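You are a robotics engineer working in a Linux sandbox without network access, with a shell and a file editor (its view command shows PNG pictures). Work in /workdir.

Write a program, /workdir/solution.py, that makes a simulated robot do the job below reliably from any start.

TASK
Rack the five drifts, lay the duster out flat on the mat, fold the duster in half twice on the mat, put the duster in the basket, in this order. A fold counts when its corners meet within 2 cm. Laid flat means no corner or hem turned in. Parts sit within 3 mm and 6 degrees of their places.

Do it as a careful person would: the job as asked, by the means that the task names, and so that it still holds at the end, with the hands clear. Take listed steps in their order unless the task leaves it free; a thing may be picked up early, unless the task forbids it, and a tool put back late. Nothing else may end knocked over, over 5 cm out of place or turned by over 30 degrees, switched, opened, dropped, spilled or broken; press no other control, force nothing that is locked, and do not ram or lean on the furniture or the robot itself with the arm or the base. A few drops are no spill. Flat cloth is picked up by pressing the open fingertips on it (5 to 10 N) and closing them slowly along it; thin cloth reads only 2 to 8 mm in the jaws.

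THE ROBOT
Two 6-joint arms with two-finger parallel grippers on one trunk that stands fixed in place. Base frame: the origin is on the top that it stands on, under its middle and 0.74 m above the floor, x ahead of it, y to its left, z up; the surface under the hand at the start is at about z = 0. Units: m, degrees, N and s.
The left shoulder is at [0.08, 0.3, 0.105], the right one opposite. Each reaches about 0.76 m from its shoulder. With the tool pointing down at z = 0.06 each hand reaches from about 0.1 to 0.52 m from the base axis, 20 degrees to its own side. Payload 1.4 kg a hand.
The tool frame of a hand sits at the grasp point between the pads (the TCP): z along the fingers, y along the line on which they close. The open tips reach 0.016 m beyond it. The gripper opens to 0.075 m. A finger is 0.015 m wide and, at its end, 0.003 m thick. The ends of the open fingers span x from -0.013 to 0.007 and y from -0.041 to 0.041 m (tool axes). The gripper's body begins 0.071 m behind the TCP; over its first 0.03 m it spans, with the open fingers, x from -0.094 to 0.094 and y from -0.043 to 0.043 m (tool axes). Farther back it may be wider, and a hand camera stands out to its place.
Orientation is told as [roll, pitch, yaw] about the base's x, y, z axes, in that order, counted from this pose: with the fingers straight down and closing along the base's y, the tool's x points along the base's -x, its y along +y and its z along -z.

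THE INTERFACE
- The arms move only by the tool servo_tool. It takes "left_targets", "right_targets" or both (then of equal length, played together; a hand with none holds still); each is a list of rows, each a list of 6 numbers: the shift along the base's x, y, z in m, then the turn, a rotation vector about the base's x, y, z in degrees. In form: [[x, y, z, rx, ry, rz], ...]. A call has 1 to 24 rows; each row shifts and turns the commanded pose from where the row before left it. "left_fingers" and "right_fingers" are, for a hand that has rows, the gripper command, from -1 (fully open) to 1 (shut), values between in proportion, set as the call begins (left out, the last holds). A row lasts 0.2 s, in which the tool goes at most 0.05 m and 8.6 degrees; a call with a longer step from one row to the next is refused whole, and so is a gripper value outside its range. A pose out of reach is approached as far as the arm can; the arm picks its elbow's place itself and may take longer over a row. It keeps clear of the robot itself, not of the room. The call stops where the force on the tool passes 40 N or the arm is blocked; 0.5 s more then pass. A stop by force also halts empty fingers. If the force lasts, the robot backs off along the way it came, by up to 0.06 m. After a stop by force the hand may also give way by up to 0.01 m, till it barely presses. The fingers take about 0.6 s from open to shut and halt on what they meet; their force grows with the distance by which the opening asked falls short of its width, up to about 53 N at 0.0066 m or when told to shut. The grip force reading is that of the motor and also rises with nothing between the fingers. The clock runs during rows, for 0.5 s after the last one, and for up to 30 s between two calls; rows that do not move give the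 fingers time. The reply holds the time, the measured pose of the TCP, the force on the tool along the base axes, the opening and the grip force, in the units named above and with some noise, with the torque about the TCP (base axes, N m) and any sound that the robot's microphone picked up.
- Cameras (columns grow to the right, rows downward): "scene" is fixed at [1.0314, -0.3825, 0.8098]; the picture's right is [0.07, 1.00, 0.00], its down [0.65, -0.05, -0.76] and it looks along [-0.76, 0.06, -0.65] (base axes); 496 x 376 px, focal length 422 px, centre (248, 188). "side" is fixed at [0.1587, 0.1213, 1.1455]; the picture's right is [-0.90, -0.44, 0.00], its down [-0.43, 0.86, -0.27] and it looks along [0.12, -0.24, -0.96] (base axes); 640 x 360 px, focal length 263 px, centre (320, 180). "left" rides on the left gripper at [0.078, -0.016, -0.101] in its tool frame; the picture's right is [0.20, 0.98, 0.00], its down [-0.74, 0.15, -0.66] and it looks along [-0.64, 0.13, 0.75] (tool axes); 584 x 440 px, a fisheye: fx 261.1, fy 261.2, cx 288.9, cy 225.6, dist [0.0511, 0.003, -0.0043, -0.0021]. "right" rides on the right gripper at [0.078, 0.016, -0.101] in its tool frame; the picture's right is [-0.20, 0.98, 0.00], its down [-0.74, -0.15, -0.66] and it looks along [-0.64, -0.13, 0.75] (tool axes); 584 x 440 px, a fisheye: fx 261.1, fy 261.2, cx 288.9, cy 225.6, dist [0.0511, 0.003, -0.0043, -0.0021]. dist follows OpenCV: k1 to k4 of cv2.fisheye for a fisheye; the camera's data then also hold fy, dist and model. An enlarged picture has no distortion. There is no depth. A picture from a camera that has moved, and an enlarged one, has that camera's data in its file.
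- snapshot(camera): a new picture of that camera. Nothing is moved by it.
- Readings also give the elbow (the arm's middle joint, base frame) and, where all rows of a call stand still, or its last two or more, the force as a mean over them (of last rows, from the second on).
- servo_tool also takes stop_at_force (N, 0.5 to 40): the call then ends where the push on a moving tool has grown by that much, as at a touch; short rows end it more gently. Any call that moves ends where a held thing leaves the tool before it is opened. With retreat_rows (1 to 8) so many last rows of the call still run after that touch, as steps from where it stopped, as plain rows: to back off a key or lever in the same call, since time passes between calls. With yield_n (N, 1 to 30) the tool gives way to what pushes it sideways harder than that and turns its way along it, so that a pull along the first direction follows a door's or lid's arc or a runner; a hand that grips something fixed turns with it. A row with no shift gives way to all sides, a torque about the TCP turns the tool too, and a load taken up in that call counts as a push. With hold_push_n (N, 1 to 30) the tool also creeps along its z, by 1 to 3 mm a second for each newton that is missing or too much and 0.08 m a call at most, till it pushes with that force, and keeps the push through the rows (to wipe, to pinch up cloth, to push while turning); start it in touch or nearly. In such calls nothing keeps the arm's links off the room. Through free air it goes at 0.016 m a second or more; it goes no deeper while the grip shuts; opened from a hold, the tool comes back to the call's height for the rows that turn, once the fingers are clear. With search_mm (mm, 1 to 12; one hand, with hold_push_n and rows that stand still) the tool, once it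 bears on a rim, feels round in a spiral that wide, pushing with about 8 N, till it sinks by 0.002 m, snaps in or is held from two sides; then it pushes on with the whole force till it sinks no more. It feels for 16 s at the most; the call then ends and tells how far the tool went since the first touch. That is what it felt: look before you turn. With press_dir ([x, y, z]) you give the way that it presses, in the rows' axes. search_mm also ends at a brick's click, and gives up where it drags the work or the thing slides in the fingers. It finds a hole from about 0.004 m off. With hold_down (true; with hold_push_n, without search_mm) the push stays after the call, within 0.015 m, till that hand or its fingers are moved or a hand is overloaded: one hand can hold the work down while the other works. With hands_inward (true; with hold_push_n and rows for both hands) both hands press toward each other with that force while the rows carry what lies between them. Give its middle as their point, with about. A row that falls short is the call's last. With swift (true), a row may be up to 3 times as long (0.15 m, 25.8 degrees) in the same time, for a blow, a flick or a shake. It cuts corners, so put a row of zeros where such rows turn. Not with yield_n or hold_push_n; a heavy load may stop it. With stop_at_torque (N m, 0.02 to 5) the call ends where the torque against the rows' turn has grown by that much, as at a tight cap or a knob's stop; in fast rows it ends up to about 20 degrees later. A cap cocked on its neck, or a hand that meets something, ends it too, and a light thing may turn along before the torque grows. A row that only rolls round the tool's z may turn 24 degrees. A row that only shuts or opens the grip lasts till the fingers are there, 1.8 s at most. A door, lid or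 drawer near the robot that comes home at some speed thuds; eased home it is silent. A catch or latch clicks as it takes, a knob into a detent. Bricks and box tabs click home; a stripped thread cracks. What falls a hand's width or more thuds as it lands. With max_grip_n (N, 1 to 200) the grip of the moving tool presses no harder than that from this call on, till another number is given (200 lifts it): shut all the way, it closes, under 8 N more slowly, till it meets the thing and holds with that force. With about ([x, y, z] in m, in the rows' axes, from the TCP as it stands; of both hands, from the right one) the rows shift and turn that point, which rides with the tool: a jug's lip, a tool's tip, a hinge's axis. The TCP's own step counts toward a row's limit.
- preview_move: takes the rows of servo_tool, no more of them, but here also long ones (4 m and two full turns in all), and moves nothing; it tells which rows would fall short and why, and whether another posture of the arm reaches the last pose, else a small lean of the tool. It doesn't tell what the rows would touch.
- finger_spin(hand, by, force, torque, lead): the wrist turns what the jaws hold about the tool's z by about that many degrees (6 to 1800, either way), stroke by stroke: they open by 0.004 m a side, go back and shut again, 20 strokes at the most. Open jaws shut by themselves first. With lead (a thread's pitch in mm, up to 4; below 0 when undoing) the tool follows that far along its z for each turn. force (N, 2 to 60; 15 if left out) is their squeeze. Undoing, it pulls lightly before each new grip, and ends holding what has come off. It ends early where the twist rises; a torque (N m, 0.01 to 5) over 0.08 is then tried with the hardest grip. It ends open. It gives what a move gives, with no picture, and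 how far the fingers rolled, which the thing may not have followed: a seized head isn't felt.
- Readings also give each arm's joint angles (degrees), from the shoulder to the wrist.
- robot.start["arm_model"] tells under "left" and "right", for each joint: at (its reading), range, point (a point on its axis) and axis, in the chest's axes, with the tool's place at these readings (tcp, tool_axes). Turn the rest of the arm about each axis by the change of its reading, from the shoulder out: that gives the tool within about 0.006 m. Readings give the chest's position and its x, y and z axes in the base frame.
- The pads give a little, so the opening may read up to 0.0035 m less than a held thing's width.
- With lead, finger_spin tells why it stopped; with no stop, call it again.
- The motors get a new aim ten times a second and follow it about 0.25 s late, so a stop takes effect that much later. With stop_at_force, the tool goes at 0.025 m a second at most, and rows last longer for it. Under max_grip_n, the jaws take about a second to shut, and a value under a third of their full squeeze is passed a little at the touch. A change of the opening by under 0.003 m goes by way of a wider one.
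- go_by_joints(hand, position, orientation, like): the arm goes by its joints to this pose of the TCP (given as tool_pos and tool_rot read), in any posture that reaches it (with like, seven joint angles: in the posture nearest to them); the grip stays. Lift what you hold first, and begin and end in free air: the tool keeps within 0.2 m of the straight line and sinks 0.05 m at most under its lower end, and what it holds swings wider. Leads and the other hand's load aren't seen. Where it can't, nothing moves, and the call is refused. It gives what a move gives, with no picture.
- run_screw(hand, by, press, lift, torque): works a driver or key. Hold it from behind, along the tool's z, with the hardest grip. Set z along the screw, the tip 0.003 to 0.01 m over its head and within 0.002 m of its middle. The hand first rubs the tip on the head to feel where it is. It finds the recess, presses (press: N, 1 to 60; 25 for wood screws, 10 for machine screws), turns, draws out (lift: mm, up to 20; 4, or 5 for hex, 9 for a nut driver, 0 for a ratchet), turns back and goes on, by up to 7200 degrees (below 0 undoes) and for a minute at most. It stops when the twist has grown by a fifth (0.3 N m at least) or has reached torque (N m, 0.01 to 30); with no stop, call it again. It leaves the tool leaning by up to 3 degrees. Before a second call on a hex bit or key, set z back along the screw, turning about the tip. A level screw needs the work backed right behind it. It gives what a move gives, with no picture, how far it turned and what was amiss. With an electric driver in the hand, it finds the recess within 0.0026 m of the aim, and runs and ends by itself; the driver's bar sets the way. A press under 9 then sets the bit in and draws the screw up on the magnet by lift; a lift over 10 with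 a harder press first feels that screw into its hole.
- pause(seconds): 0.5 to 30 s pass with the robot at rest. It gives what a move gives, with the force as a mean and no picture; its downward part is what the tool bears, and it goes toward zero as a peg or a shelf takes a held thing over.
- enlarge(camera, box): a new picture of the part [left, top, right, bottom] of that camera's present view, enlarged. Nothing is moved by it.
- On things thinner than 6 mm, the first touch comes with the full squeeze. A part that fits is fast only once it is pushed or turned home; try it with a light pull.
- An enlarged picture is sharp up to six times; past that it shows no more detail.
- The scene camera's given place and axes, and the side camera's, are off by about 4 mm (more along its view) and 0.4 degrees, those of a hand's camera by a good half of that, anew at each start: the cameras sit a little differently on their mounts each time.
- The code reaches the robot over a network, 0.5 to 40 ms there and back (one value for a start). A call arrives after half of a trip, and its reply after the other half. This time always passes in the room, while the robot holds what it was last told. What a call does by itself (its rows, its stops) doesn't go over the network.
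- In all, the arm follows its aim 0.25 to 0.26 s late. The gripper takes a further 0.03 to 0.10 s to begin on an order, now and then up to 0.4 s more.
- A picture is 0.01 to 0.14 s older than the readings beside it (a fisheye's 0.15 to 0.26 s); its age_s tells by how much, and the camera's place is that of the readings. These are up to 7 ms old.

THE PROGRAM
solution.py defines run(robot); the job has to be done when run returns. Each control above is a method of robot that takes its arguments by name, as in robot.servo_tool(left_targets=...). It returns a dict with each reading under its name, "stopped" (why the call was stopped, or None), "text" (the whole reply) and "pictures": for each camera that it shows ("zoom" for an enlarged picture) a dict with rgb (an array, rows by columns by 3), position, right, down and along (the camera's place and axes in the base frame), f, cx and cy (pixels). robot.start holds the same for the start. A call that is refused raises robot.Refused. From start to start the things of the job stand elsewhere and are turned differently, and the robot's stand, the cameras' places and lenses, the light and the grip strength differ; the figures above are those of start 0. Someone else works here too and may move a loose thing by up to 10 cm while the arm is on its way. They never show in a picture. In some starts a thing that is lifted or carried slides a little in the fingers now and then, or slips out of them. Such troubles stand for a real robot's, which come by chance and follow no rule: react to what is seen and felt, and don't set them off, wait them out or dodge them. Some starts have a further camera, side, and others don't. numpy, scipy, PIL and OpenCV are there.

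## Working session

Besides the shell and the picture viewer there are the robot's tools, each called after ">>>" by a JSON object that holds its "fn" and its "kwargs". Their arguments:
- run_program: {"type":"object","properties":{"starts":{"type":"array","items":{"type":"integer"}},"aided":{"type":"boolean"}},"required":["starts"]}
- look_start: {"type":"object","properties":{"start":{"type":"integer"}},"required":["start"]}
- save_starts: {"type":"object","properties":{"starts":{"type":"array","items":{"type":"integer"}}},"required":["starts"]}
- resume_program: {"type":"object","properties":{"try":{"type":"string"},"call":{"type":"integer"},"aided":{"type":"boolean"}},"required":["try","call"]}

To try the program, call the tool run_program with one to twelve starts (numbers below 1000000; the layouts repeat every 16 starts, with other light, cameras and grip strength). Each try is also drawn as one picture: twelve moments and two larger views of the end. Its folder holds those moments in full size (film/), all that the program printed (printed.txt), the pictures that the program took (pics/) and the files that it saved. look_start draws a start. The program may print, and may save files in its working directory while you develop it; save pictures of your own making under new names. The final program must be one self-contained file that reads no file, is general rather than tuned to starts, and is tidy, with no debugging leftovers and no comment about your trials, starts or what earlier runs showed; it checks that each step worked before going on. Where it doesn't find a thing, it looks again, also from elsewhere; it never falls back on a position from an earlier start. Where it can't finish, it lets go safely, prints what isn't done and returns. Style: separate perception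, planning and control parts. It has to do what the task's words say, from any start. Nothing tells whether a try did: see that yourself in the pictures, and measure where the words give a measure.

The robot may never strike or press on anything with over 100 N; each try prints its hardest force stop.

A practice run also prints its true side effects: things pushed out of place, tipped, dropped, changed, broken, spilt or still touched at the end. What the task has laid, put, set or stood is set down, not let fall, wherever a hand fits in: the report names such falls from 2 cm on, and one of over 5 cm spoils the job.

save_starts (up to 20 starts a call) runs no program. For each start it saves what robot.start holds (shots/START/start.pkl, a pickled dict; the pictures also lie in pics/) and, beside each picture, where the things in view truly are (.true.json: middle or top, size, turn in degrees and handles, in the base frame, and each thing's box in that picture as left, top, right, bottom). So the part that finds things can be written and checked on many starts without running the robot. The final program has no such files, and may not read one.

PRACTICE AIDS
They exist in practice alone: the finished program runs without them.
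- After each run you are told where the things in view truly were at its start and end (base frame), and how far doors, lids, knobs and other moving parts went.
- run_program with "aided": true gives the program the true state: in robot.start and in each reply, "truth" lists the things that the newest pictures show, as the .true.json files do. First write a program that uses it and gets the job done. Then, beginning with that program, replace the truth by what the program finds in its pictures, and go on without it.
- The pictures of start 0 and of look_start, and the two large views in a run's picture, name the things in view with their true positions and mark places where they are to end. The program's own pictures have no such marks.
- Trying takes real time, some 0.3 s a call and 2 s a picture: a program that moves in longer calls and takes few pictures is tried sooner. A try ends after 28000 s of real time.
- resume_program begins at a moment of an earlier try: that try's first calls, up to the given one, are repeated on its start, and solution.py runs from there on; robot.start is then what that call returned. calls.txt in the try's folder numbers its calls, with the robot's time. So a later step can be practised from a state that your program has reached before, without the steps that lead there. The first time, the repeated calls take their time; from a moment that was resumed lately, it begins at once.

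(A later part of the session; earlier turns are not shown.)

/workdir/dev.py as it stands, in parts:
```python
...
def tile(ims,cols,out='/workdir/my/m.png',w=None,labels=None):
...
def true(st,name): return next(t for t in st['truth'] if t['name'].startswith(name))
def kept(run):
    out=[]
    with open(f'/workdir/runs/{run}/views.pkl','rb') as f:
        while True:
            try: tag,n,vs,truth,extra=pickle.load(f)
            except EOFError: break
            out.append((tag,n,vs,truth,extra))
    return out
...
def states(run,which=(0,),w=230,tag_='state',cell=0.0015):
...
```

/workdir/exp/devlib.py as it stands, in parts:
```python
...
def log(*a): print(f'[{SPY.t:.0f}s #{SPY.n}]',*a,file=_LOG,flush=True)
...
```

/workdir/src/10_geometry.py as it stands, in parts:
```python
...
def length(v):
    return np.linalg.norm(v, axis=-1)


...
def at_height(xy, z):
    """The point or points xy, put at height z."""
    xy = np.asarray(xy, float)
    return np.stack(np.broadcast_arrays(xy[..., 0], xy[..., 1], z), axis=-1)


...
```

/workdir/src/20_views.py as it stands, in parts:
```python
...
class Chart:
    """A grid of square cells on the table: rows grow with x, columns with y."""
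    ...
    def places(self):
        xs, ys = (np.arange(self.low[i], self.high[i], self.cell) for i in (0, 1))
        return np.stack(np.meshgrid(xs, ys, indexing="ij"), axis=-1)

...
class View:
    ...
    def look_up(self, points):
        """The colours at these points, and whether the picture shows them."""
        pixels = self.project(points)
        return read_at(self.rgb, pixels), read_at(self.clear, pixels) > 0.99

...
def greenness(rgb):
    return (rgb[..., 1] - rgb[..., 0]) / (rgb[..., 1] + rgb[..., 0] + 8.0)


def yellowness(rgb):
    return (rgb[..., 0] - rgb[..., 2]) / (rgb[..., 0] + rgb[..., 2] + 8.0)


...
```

View /workdir/my/m.png

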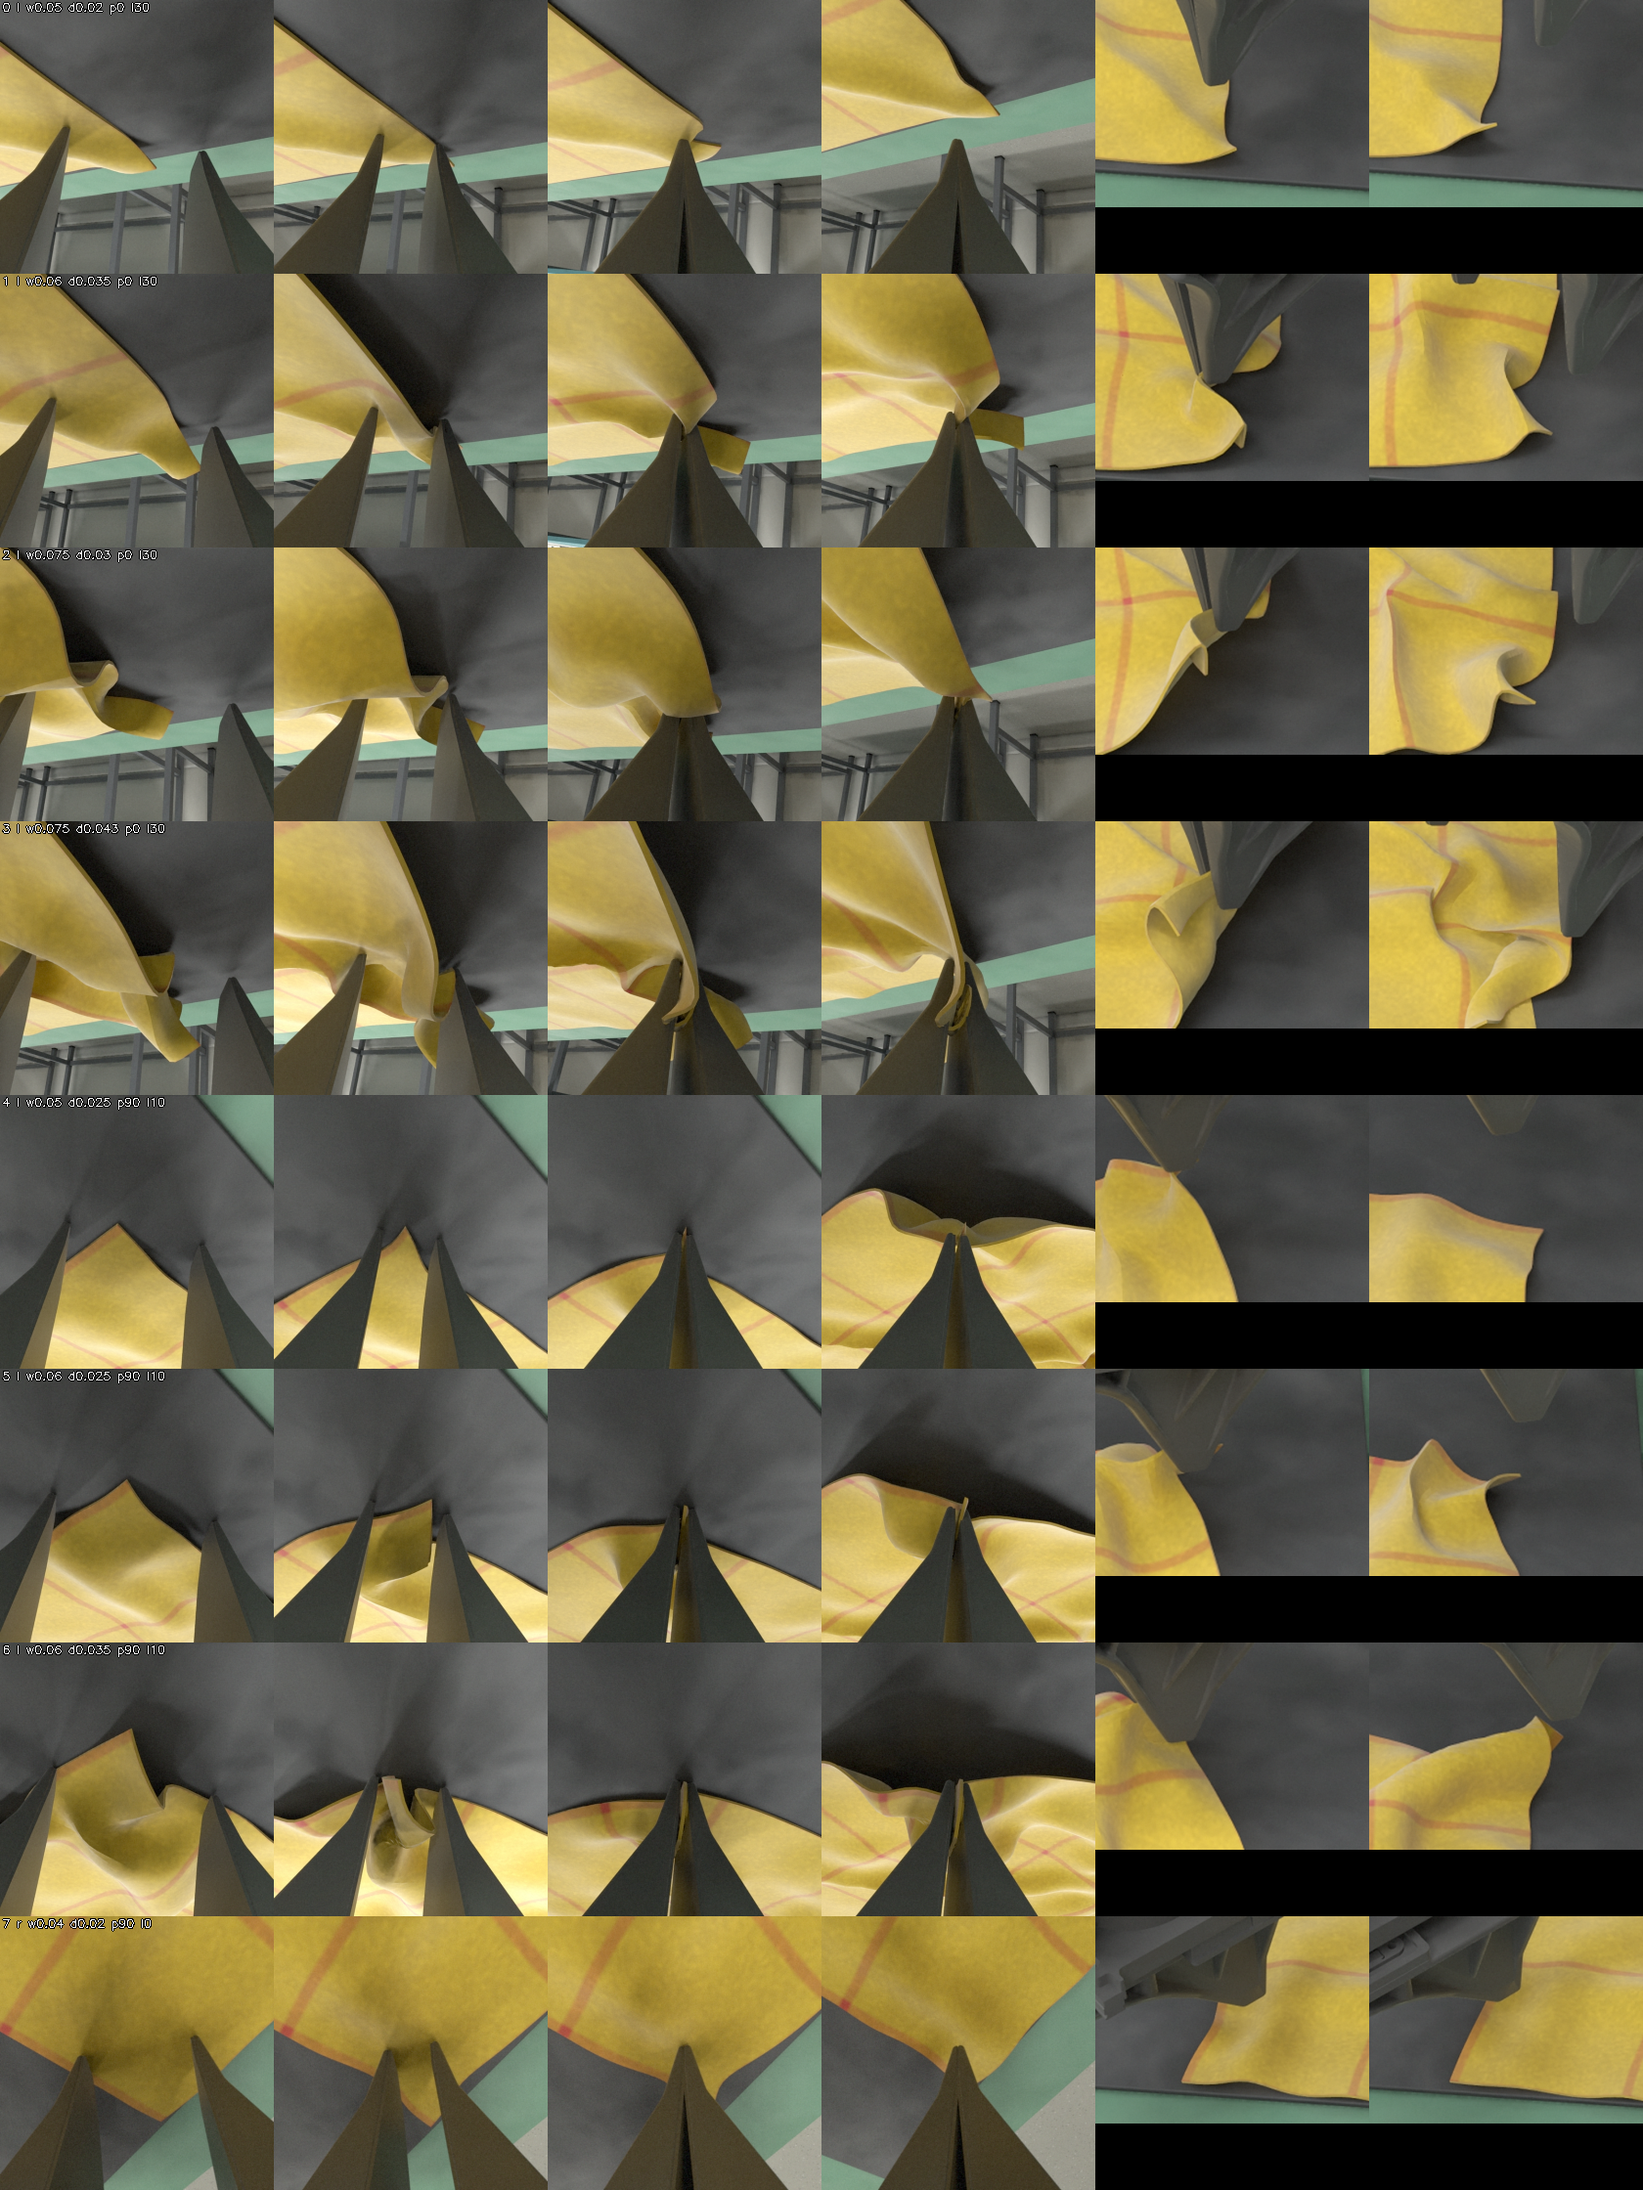

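View /workdir/my/m2.png

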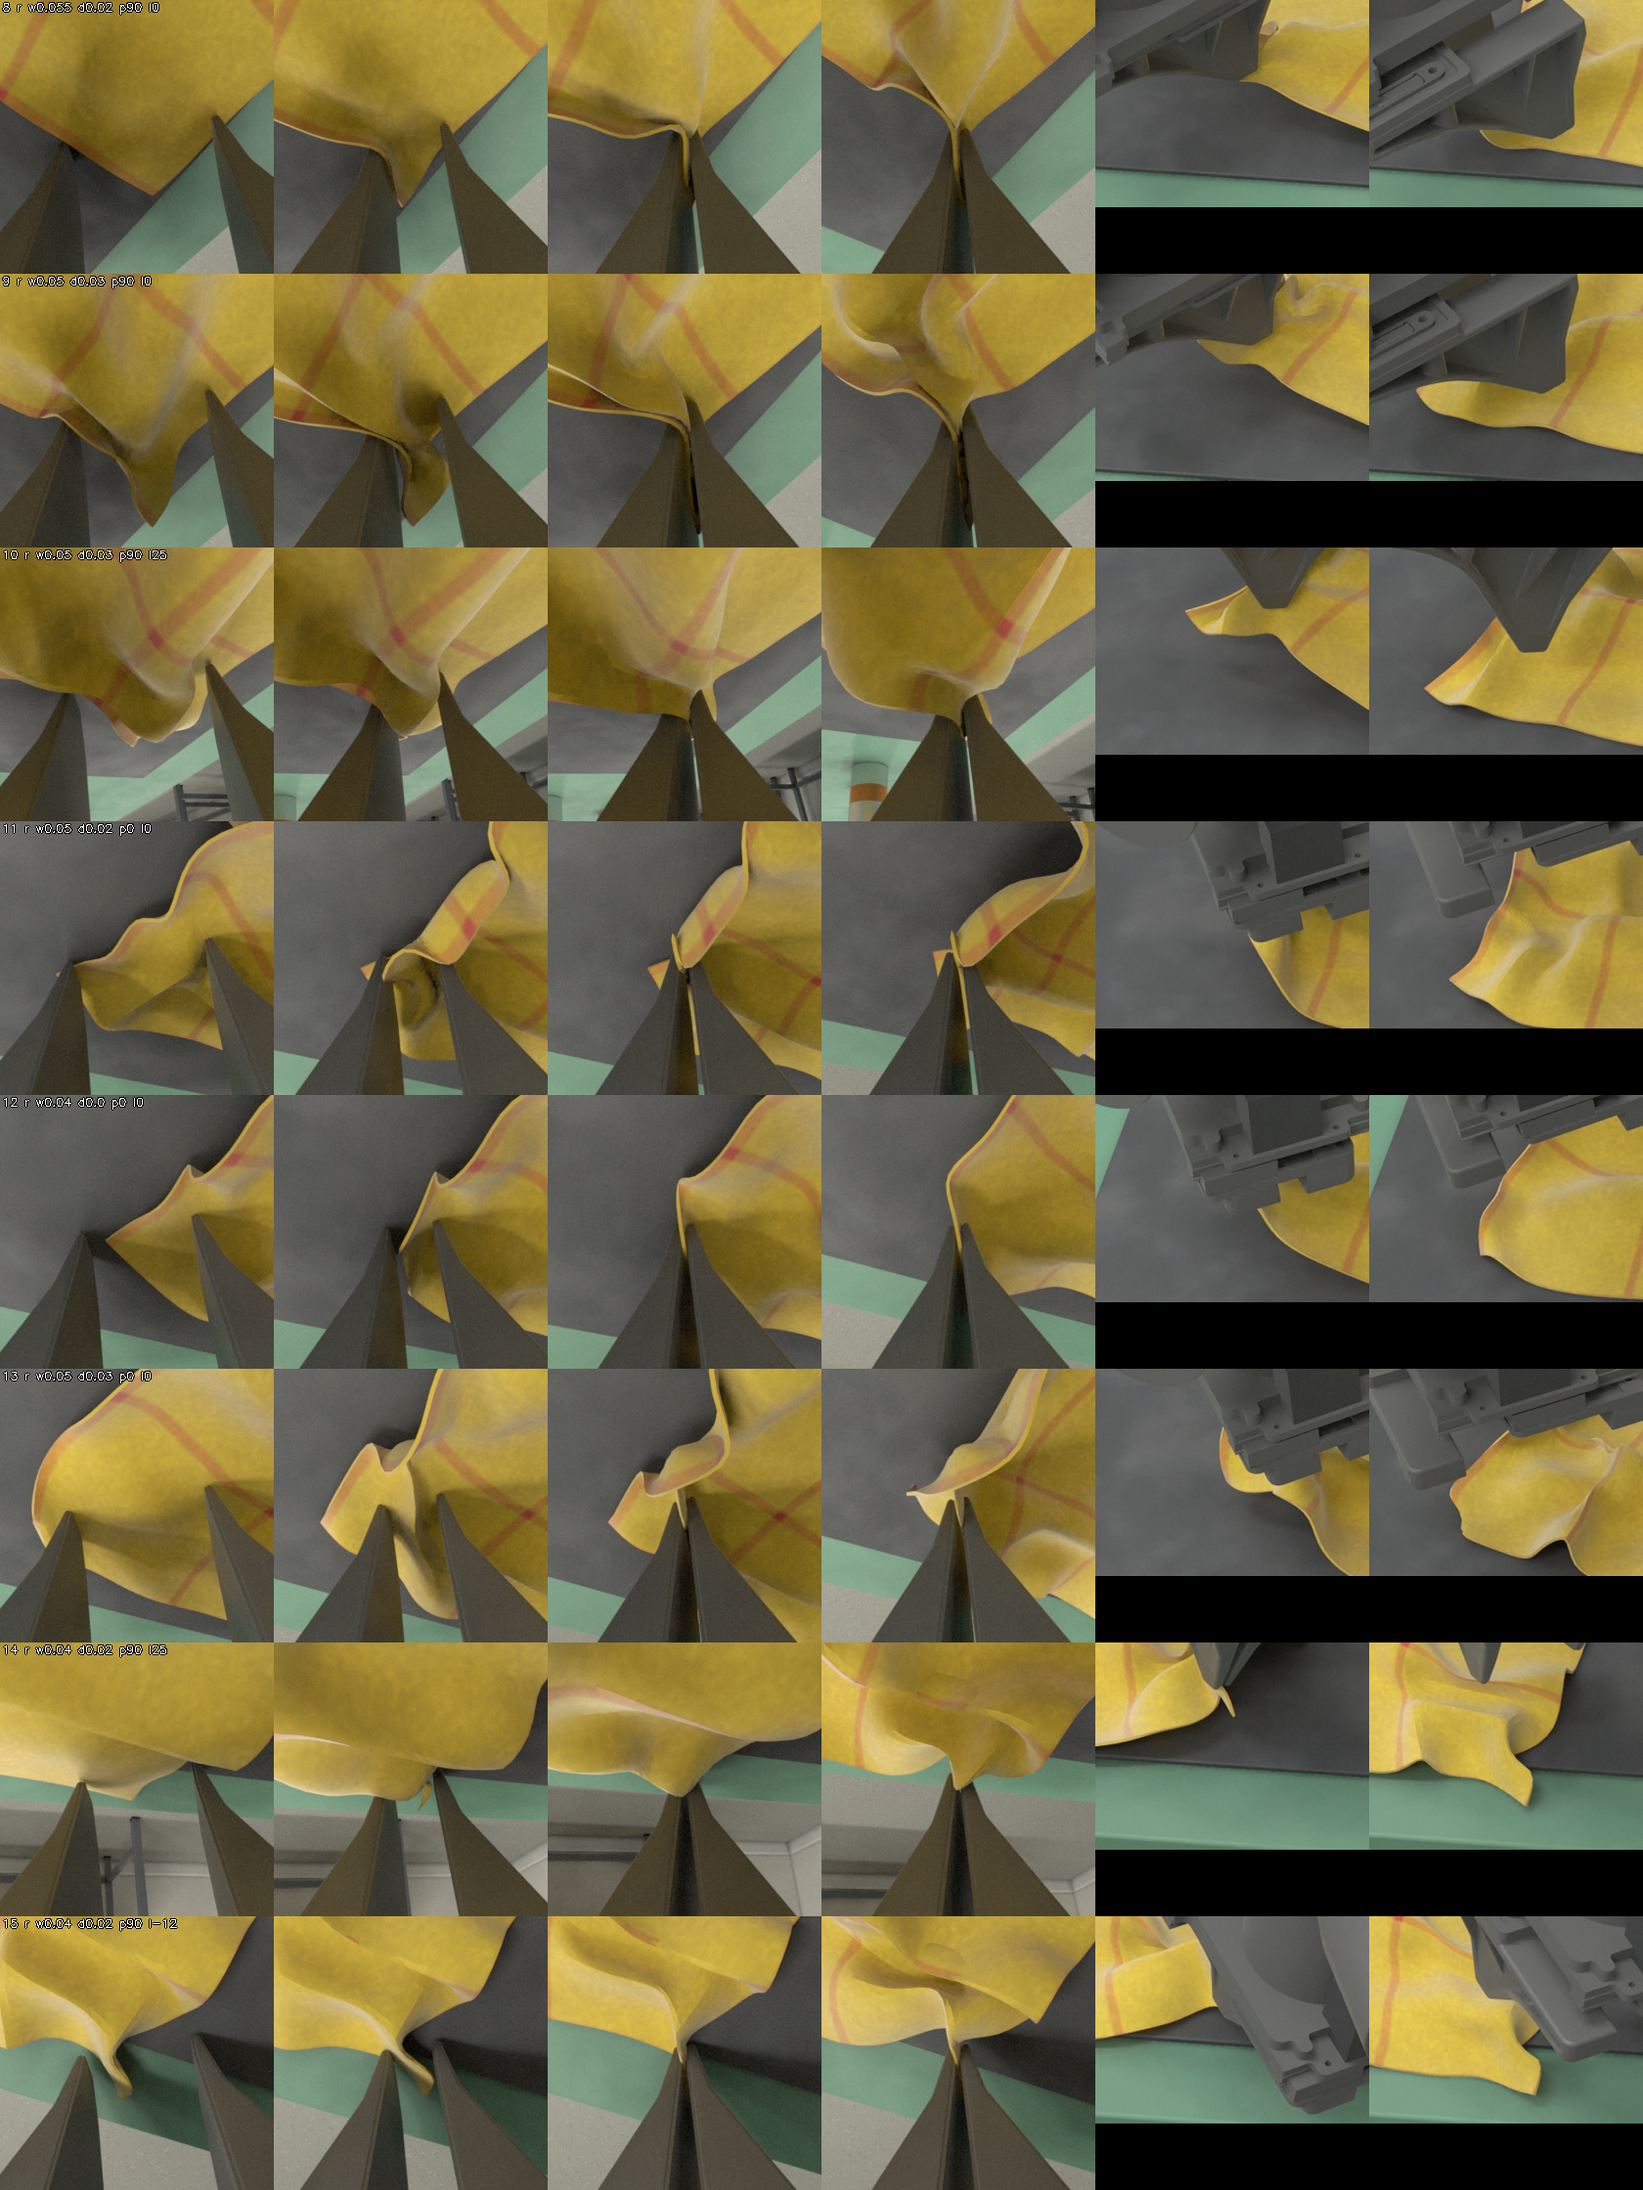

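```bash
cd /workdir
grep -h LAID runs/015_start31/log.txt | cut -c1-140; python3 - <<E
from dev import *
for tag,n,vs,truth,ex in kept('016_start18')[4:]: print(n,truth['duster']['own_corners'][2:],end=' | ')
ims=[];lab=[]
for s in (25,31):
    a,b=states(f'015_start{s}'); k=[i for i,l in enumerate(b) if int(l.split('#')[1].split()[0])>(120 if s==25 else 100)][:3 if s==25 else 9]
    ims+=[a[i] for i in k]; lab+=[b[i] for i in k]
tile(ims,6,w=280,labels=lab)
E
```

```text
[231s #153] LAID style 2 lean 0 modes None open 0.84 [31.  2.  6.] [ 2. 26. 38.]
[320s #228] LAID style 2 lean 0 modes {'l': 0, 'r': 2} open 0.88 [ 9. 10.  6.] [ 22. -12.  21.]
[372s #271] LAID style 2 lean 0 modes {'l': 3, 'r': 3} open 0.32 [18. 18. 18.] [122. 211.  35.]
80 [[0.434, -0.183, 0.026], [0.16, -0.124, 0.004]] | 98 [[0.436, -0.178, 0.027], [0.168, -0.12, 0.004]] | 116 [[0.432, -0.147, 0.029], [0.168, -0.125, 0.012]] | 134 [[0.429, -0.122, 0.017], [0.175, -0.123, 0.021]] | 153 [[0.434, -0.128, 0.006], [0.175, -0.123, 0.022]] | 171 [[0.452, -0.143, 0.005], [0.176, -0.122, 0.014]] | 189 [[0.456, -0.162, 0.004], [0.178, -0.121, 0.017]] | 207 [[0.46, -0.179, 0.001], [0.184, -0.118, 0.018]] | 225 [[0.458, -0.182, 0.003], [0.194, -0.115, 0.018]] | 243 [[0.458, -0.182, 0.003], [0.194, -0.115, 0.018]] | 261 [[0.456, -0.188, 0.005], [0.205, -0.115, 0.018]] | 279 [[0.453, -0.184, 0.005], [0.205, -0.115, 0.018]] | 297 [[0.462, -0.176, 0.009], [0.205, -0.115, 0.018]] | 
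```

View /workdir/my/m.png

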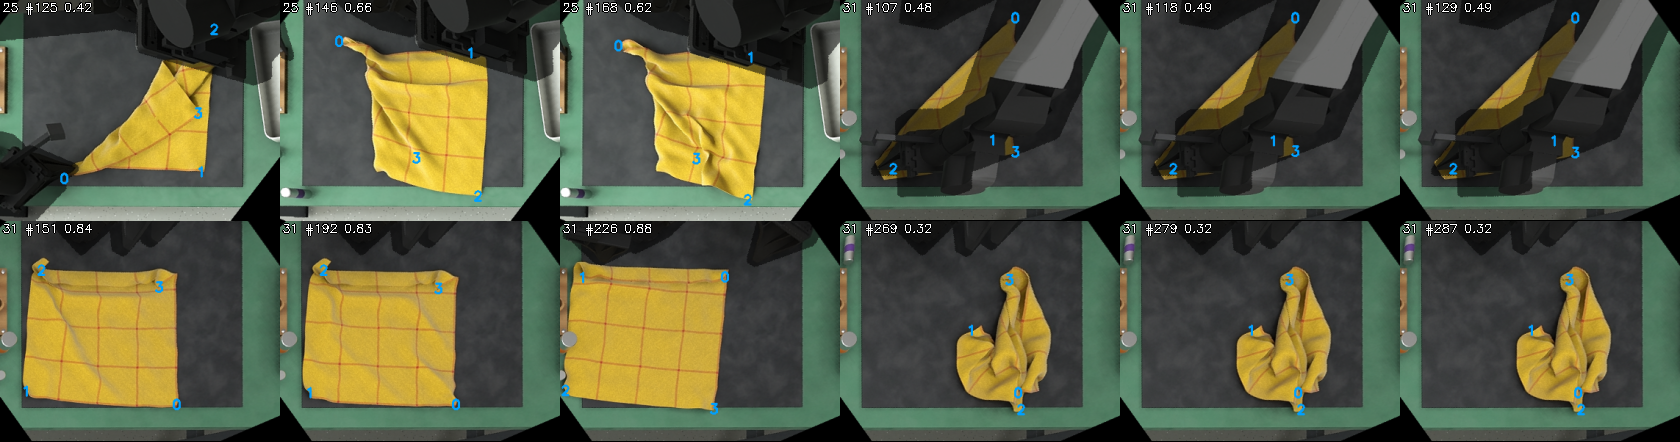

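```bash
cd /workdir
python3 - <<E
from dev import *
t=json.load(open('shots/0/pics/000_scene.true.json'))
print([x for x in t['things'] if x['name']=='duster']); print([k for k in t])
import re
for f in sorted(glob.glob('runs/01[235]_*/log.txt')):
    S=[];D=[]
    for l in open(f):
        m=re.search(r'TRUE (\[\[.*\]\]) (\S+)',l)
        if m:
            C=np.array(eval(m[1])); S.append(length(C-np.roll(C,1,0))); D.append(length(C[:2]-C[2:]).max())
    if S: print(f[5:16],np.max(S,0).round(3),round(max(D),3),end=' | ')
print()
ys=[];ms=[]
for s in range(16,32):
    for tag,n,vs,truth,ex in kept(f'01{3 if s<24 else 5}_start{s}')[:4]:
        if tag!='state' or len(vs)<3: continue
        row=[]
        for v in map(unpack,vs):
            c=ex['mat']['centre']; rgb,sh=v.look_up(at_height(Chart(c-[0.08,0.2],c+0.2,0.002).places(),0.005)); y=yellowness(rgb); d=ndimage.binary_erosion(ndimage.binary_fill_holes(y>0.25),iterations=2)&sh; m=ndimage.binary_erosion(y<0.25,iterations=5)&sh
            if d.any(): row.append(f'{np.percentile(y[d],1):.2f}/{np.median(y[d]):.2f}/{np.median(greenness(rgb)[d]):.2f} m{np.median(y[m]):.2f}/{np.median(rgb[m]):.0f}')
        print(s,*row,sep='  '); break
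E
```

```text
[{'name': 'duster', 'centre': [0.264, -0.317, 0.024], 'corners': [[0.159, -0.279, 0.004], [0.179, -0.357, 0.02], [0.342, -0.399, 0.022], [0.301, -0.227, 0.005]], 'top_z': 0.065, 'own_corners': [[0.204, -0.342, 0.004], [0.159, -0.279, 0.004], [0.282, -0.331, 0.051], [0.293, -0.395, 0.004]], 'lies_open': 0.2, 'box': [223, 202, 290, 253]}]
['time_s', 'things']
012_start0/ [0.255 0.298 0.243 0.206] 0.39 | 012_start1/ [0.296 0.309 0.274 0.29 ] 0.41 | 012_start2/ [0.308 0.282 0.301 0.304] 0.403 | 012_start3/ [0.272 0.297 0.301 0.27 ] 0.395 | 012_start4/ [0.299 0.291 0.19  0.149] 0.346 | 012_start5/ [0.282 0.305 0.296 0.289] 0.426 | 012_start6/ [0.204 0.285 0.279 0.286] 0.394 | 012_start7/ [0.199 0.302 0.237 0.285] 0.37 | 013_start16 [0.293 0.287 0.25  0.294] 0.389 | 013_start17 [0.176 0.273 0.272 0.225] 0.397 | 013_start18 [0.304 0.29  0.315 0.315] 0.423 | 013_start19 [0.211 0.263 0.265 0.23 ] 0.353 | 013_start20 [0.27  0.297 0.282 0.21 ] 0.391 | 013_start21 [0.297 0.278 0.293 0.298] 0.434 | 013_start22 [0.266 0.307 0.301 0.313] 0.425 | 013_start23 [0.307 0.3   0.285 0.312] 0.425 | 015_start24 [0.141 0.131 0.284 0.121] 0.232 | 015_start25 [0.307 0.315 0.313 0.309] 0.444 | 015_start26 [0.29  0.163 0.176 0.266] 0.4 | 015_start27 [0.304 0.242 0.269 0.181] 0.368 | 015_start28 [0.291 0.256 0.284 0.3  ] 0.436 | 015_start29 [0.293 0.293 0.308 0.3  ] 0.434 | 015_start30 [0.268 0.302 0.301 0.194] 0.436 | 015_start31 [0.302 0.31  0.299 0.313] 0.447 | 
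16  0.38/0.66/-0.15 m0.10/54  0.33/0.57/-0.10 m0.01/69  0.38/0.61/-0.11 m0.03/64
17  0.33/0.57/-0.10 m0.02/67  0.32/0.56/-0.11 m0.04/75  0.33/0.59/-0.12 m0.06/70
18  0.28/0.51/-0.09 m-0.01/62  0.30/0.54/-0.10 m-0.00/69  0.38/0.60/-0.10 m0.02/64
19  0.29/0.52/-0.07 m-0.04/74  0.34/0.58/-0.10 m-0.01/72  0.30/0.52/-0.08 m-0.05/68
20  0.28/0.63/-0.12 m0.04/70  0.32/0.56/-0.12 m0.04/79  0.36/0.59/-0.12 m0.04/62
21  0.32/0.49/-0.09 m-0.02/56  0.31/0.51/-0.10 m-0.04/65  0.33/0.54/-0.10 m0.00/53
22  0.32/0.55/-0.12 m0.02/64  0.34/0.58/-0.10 m-0.01/82  0.28/0.50/-0.09 m-0.02/63
23  0.29/0.62/-0.13 m0.08/68  0.34/0.57/-0.13 m0.05/77  0.37/0.60/-0.12 m0.06/71
24  0.35/0.57/-0.10 m0.01/70  0.33/0.57/-0.12 m0.04/72  0.33/0.55/-0.10 m0.01/73
25  0.32/0.56/-0.08 m-0.02/83  0.32/0.53/-0.06 m-0.06/67  0.37/0.60/-0.11 m0.02/82
26  0.51/0.57/-0.10 m0.02/68  0.31/0.56/-0.11 m0.02/66  0.43/0.64/-0.12 m0.04/50
27  0.34/0.63/-0.12 m0.05/51  0.33/0.60/-0.12 m0.04/46  0.35/0.62/-0.11 m0.04/54
28  0.29/0.56/-0.11 m-0.02/58  0.26/0.51/-0.07 m-0.08/60  0.32/0.54/-0.10 m-0.03/61
29  0.22/0.45/-0.10 m-0.03/54  0.24/0.48/-0.09 m-0.04/64  0.26/0.50/-0.06 m-0.08/57
30  0.36/0.59/-0.10 m0.01/71  0.30/0.54/-0.11 m0.02/72  0.32/0.51/-0.10 m-0.00/67
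31  0.28/0.48/-0.09 m-0.02/59  0.32/0.57/-0.09 m-0.04/66  0.34/0.55/-0.12 m0.03/56
```

```bash
cd /workdir; ls; ls src exp; cat mk; wc src/* exp/*
```

```text
__pycache__
dev.py
exp
fake.py
mk
mont.py
my
pics
runs
shots
solution.py
src
start0
exp:
c1.py
c2.py
devlib.py
e1.py
e10.py
e11.py
e12.py
e2.py
e3.py
e4.py
e5.py
e6.py
e7.py
e8.py
e9.py
lib0.py

src:
10_geometry.py
20_views.py
30_mat.py
60_paths.py
70_control.py
#!/bin/bash
# ./mk eN  -> dev build ; ./mk -> final build
cd /workdir
if [ -z "$1" ]; then cat src/*.py > solution.py; else cat src/*.py exp/devlib.py $(for a in "$@"; do echo exp/$a.py; done) > solution.py; fi
python3 -m py_compile solution.py
  234  1116  9160 src/10_geometry.py
  128   633  5854 src/20_views.py
  164   942  7990 src/30_mat.py
  118   712  6037 src/60_paths.py
  166   854  8228 src/70_control.py
   66   243  4265 exp/c1.py
   79   326  6423 exp/c2.py
   41   151  2304 exp/devlib.py
   37    88  1602 exp/e1.py
    5    15   175 exp/e10.py
    8    23   221 exp/e11.py
   20    63  2219 exp/e12.py
   22    33  1134 exp/e2.py
   33    69  2039 exp/e3.py
   21    48  1490 exp/e4.py
   33    53  1815 exp/e5.py
   21    47  1409 exp/e6.py
   20    53  1345 exp/e7.py
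   22    72  1544 exp/e8.py
   59   224  3980 exp/e9.py
  169   592  9274 exp/lib0.py
 1466  6357 78508 total
```

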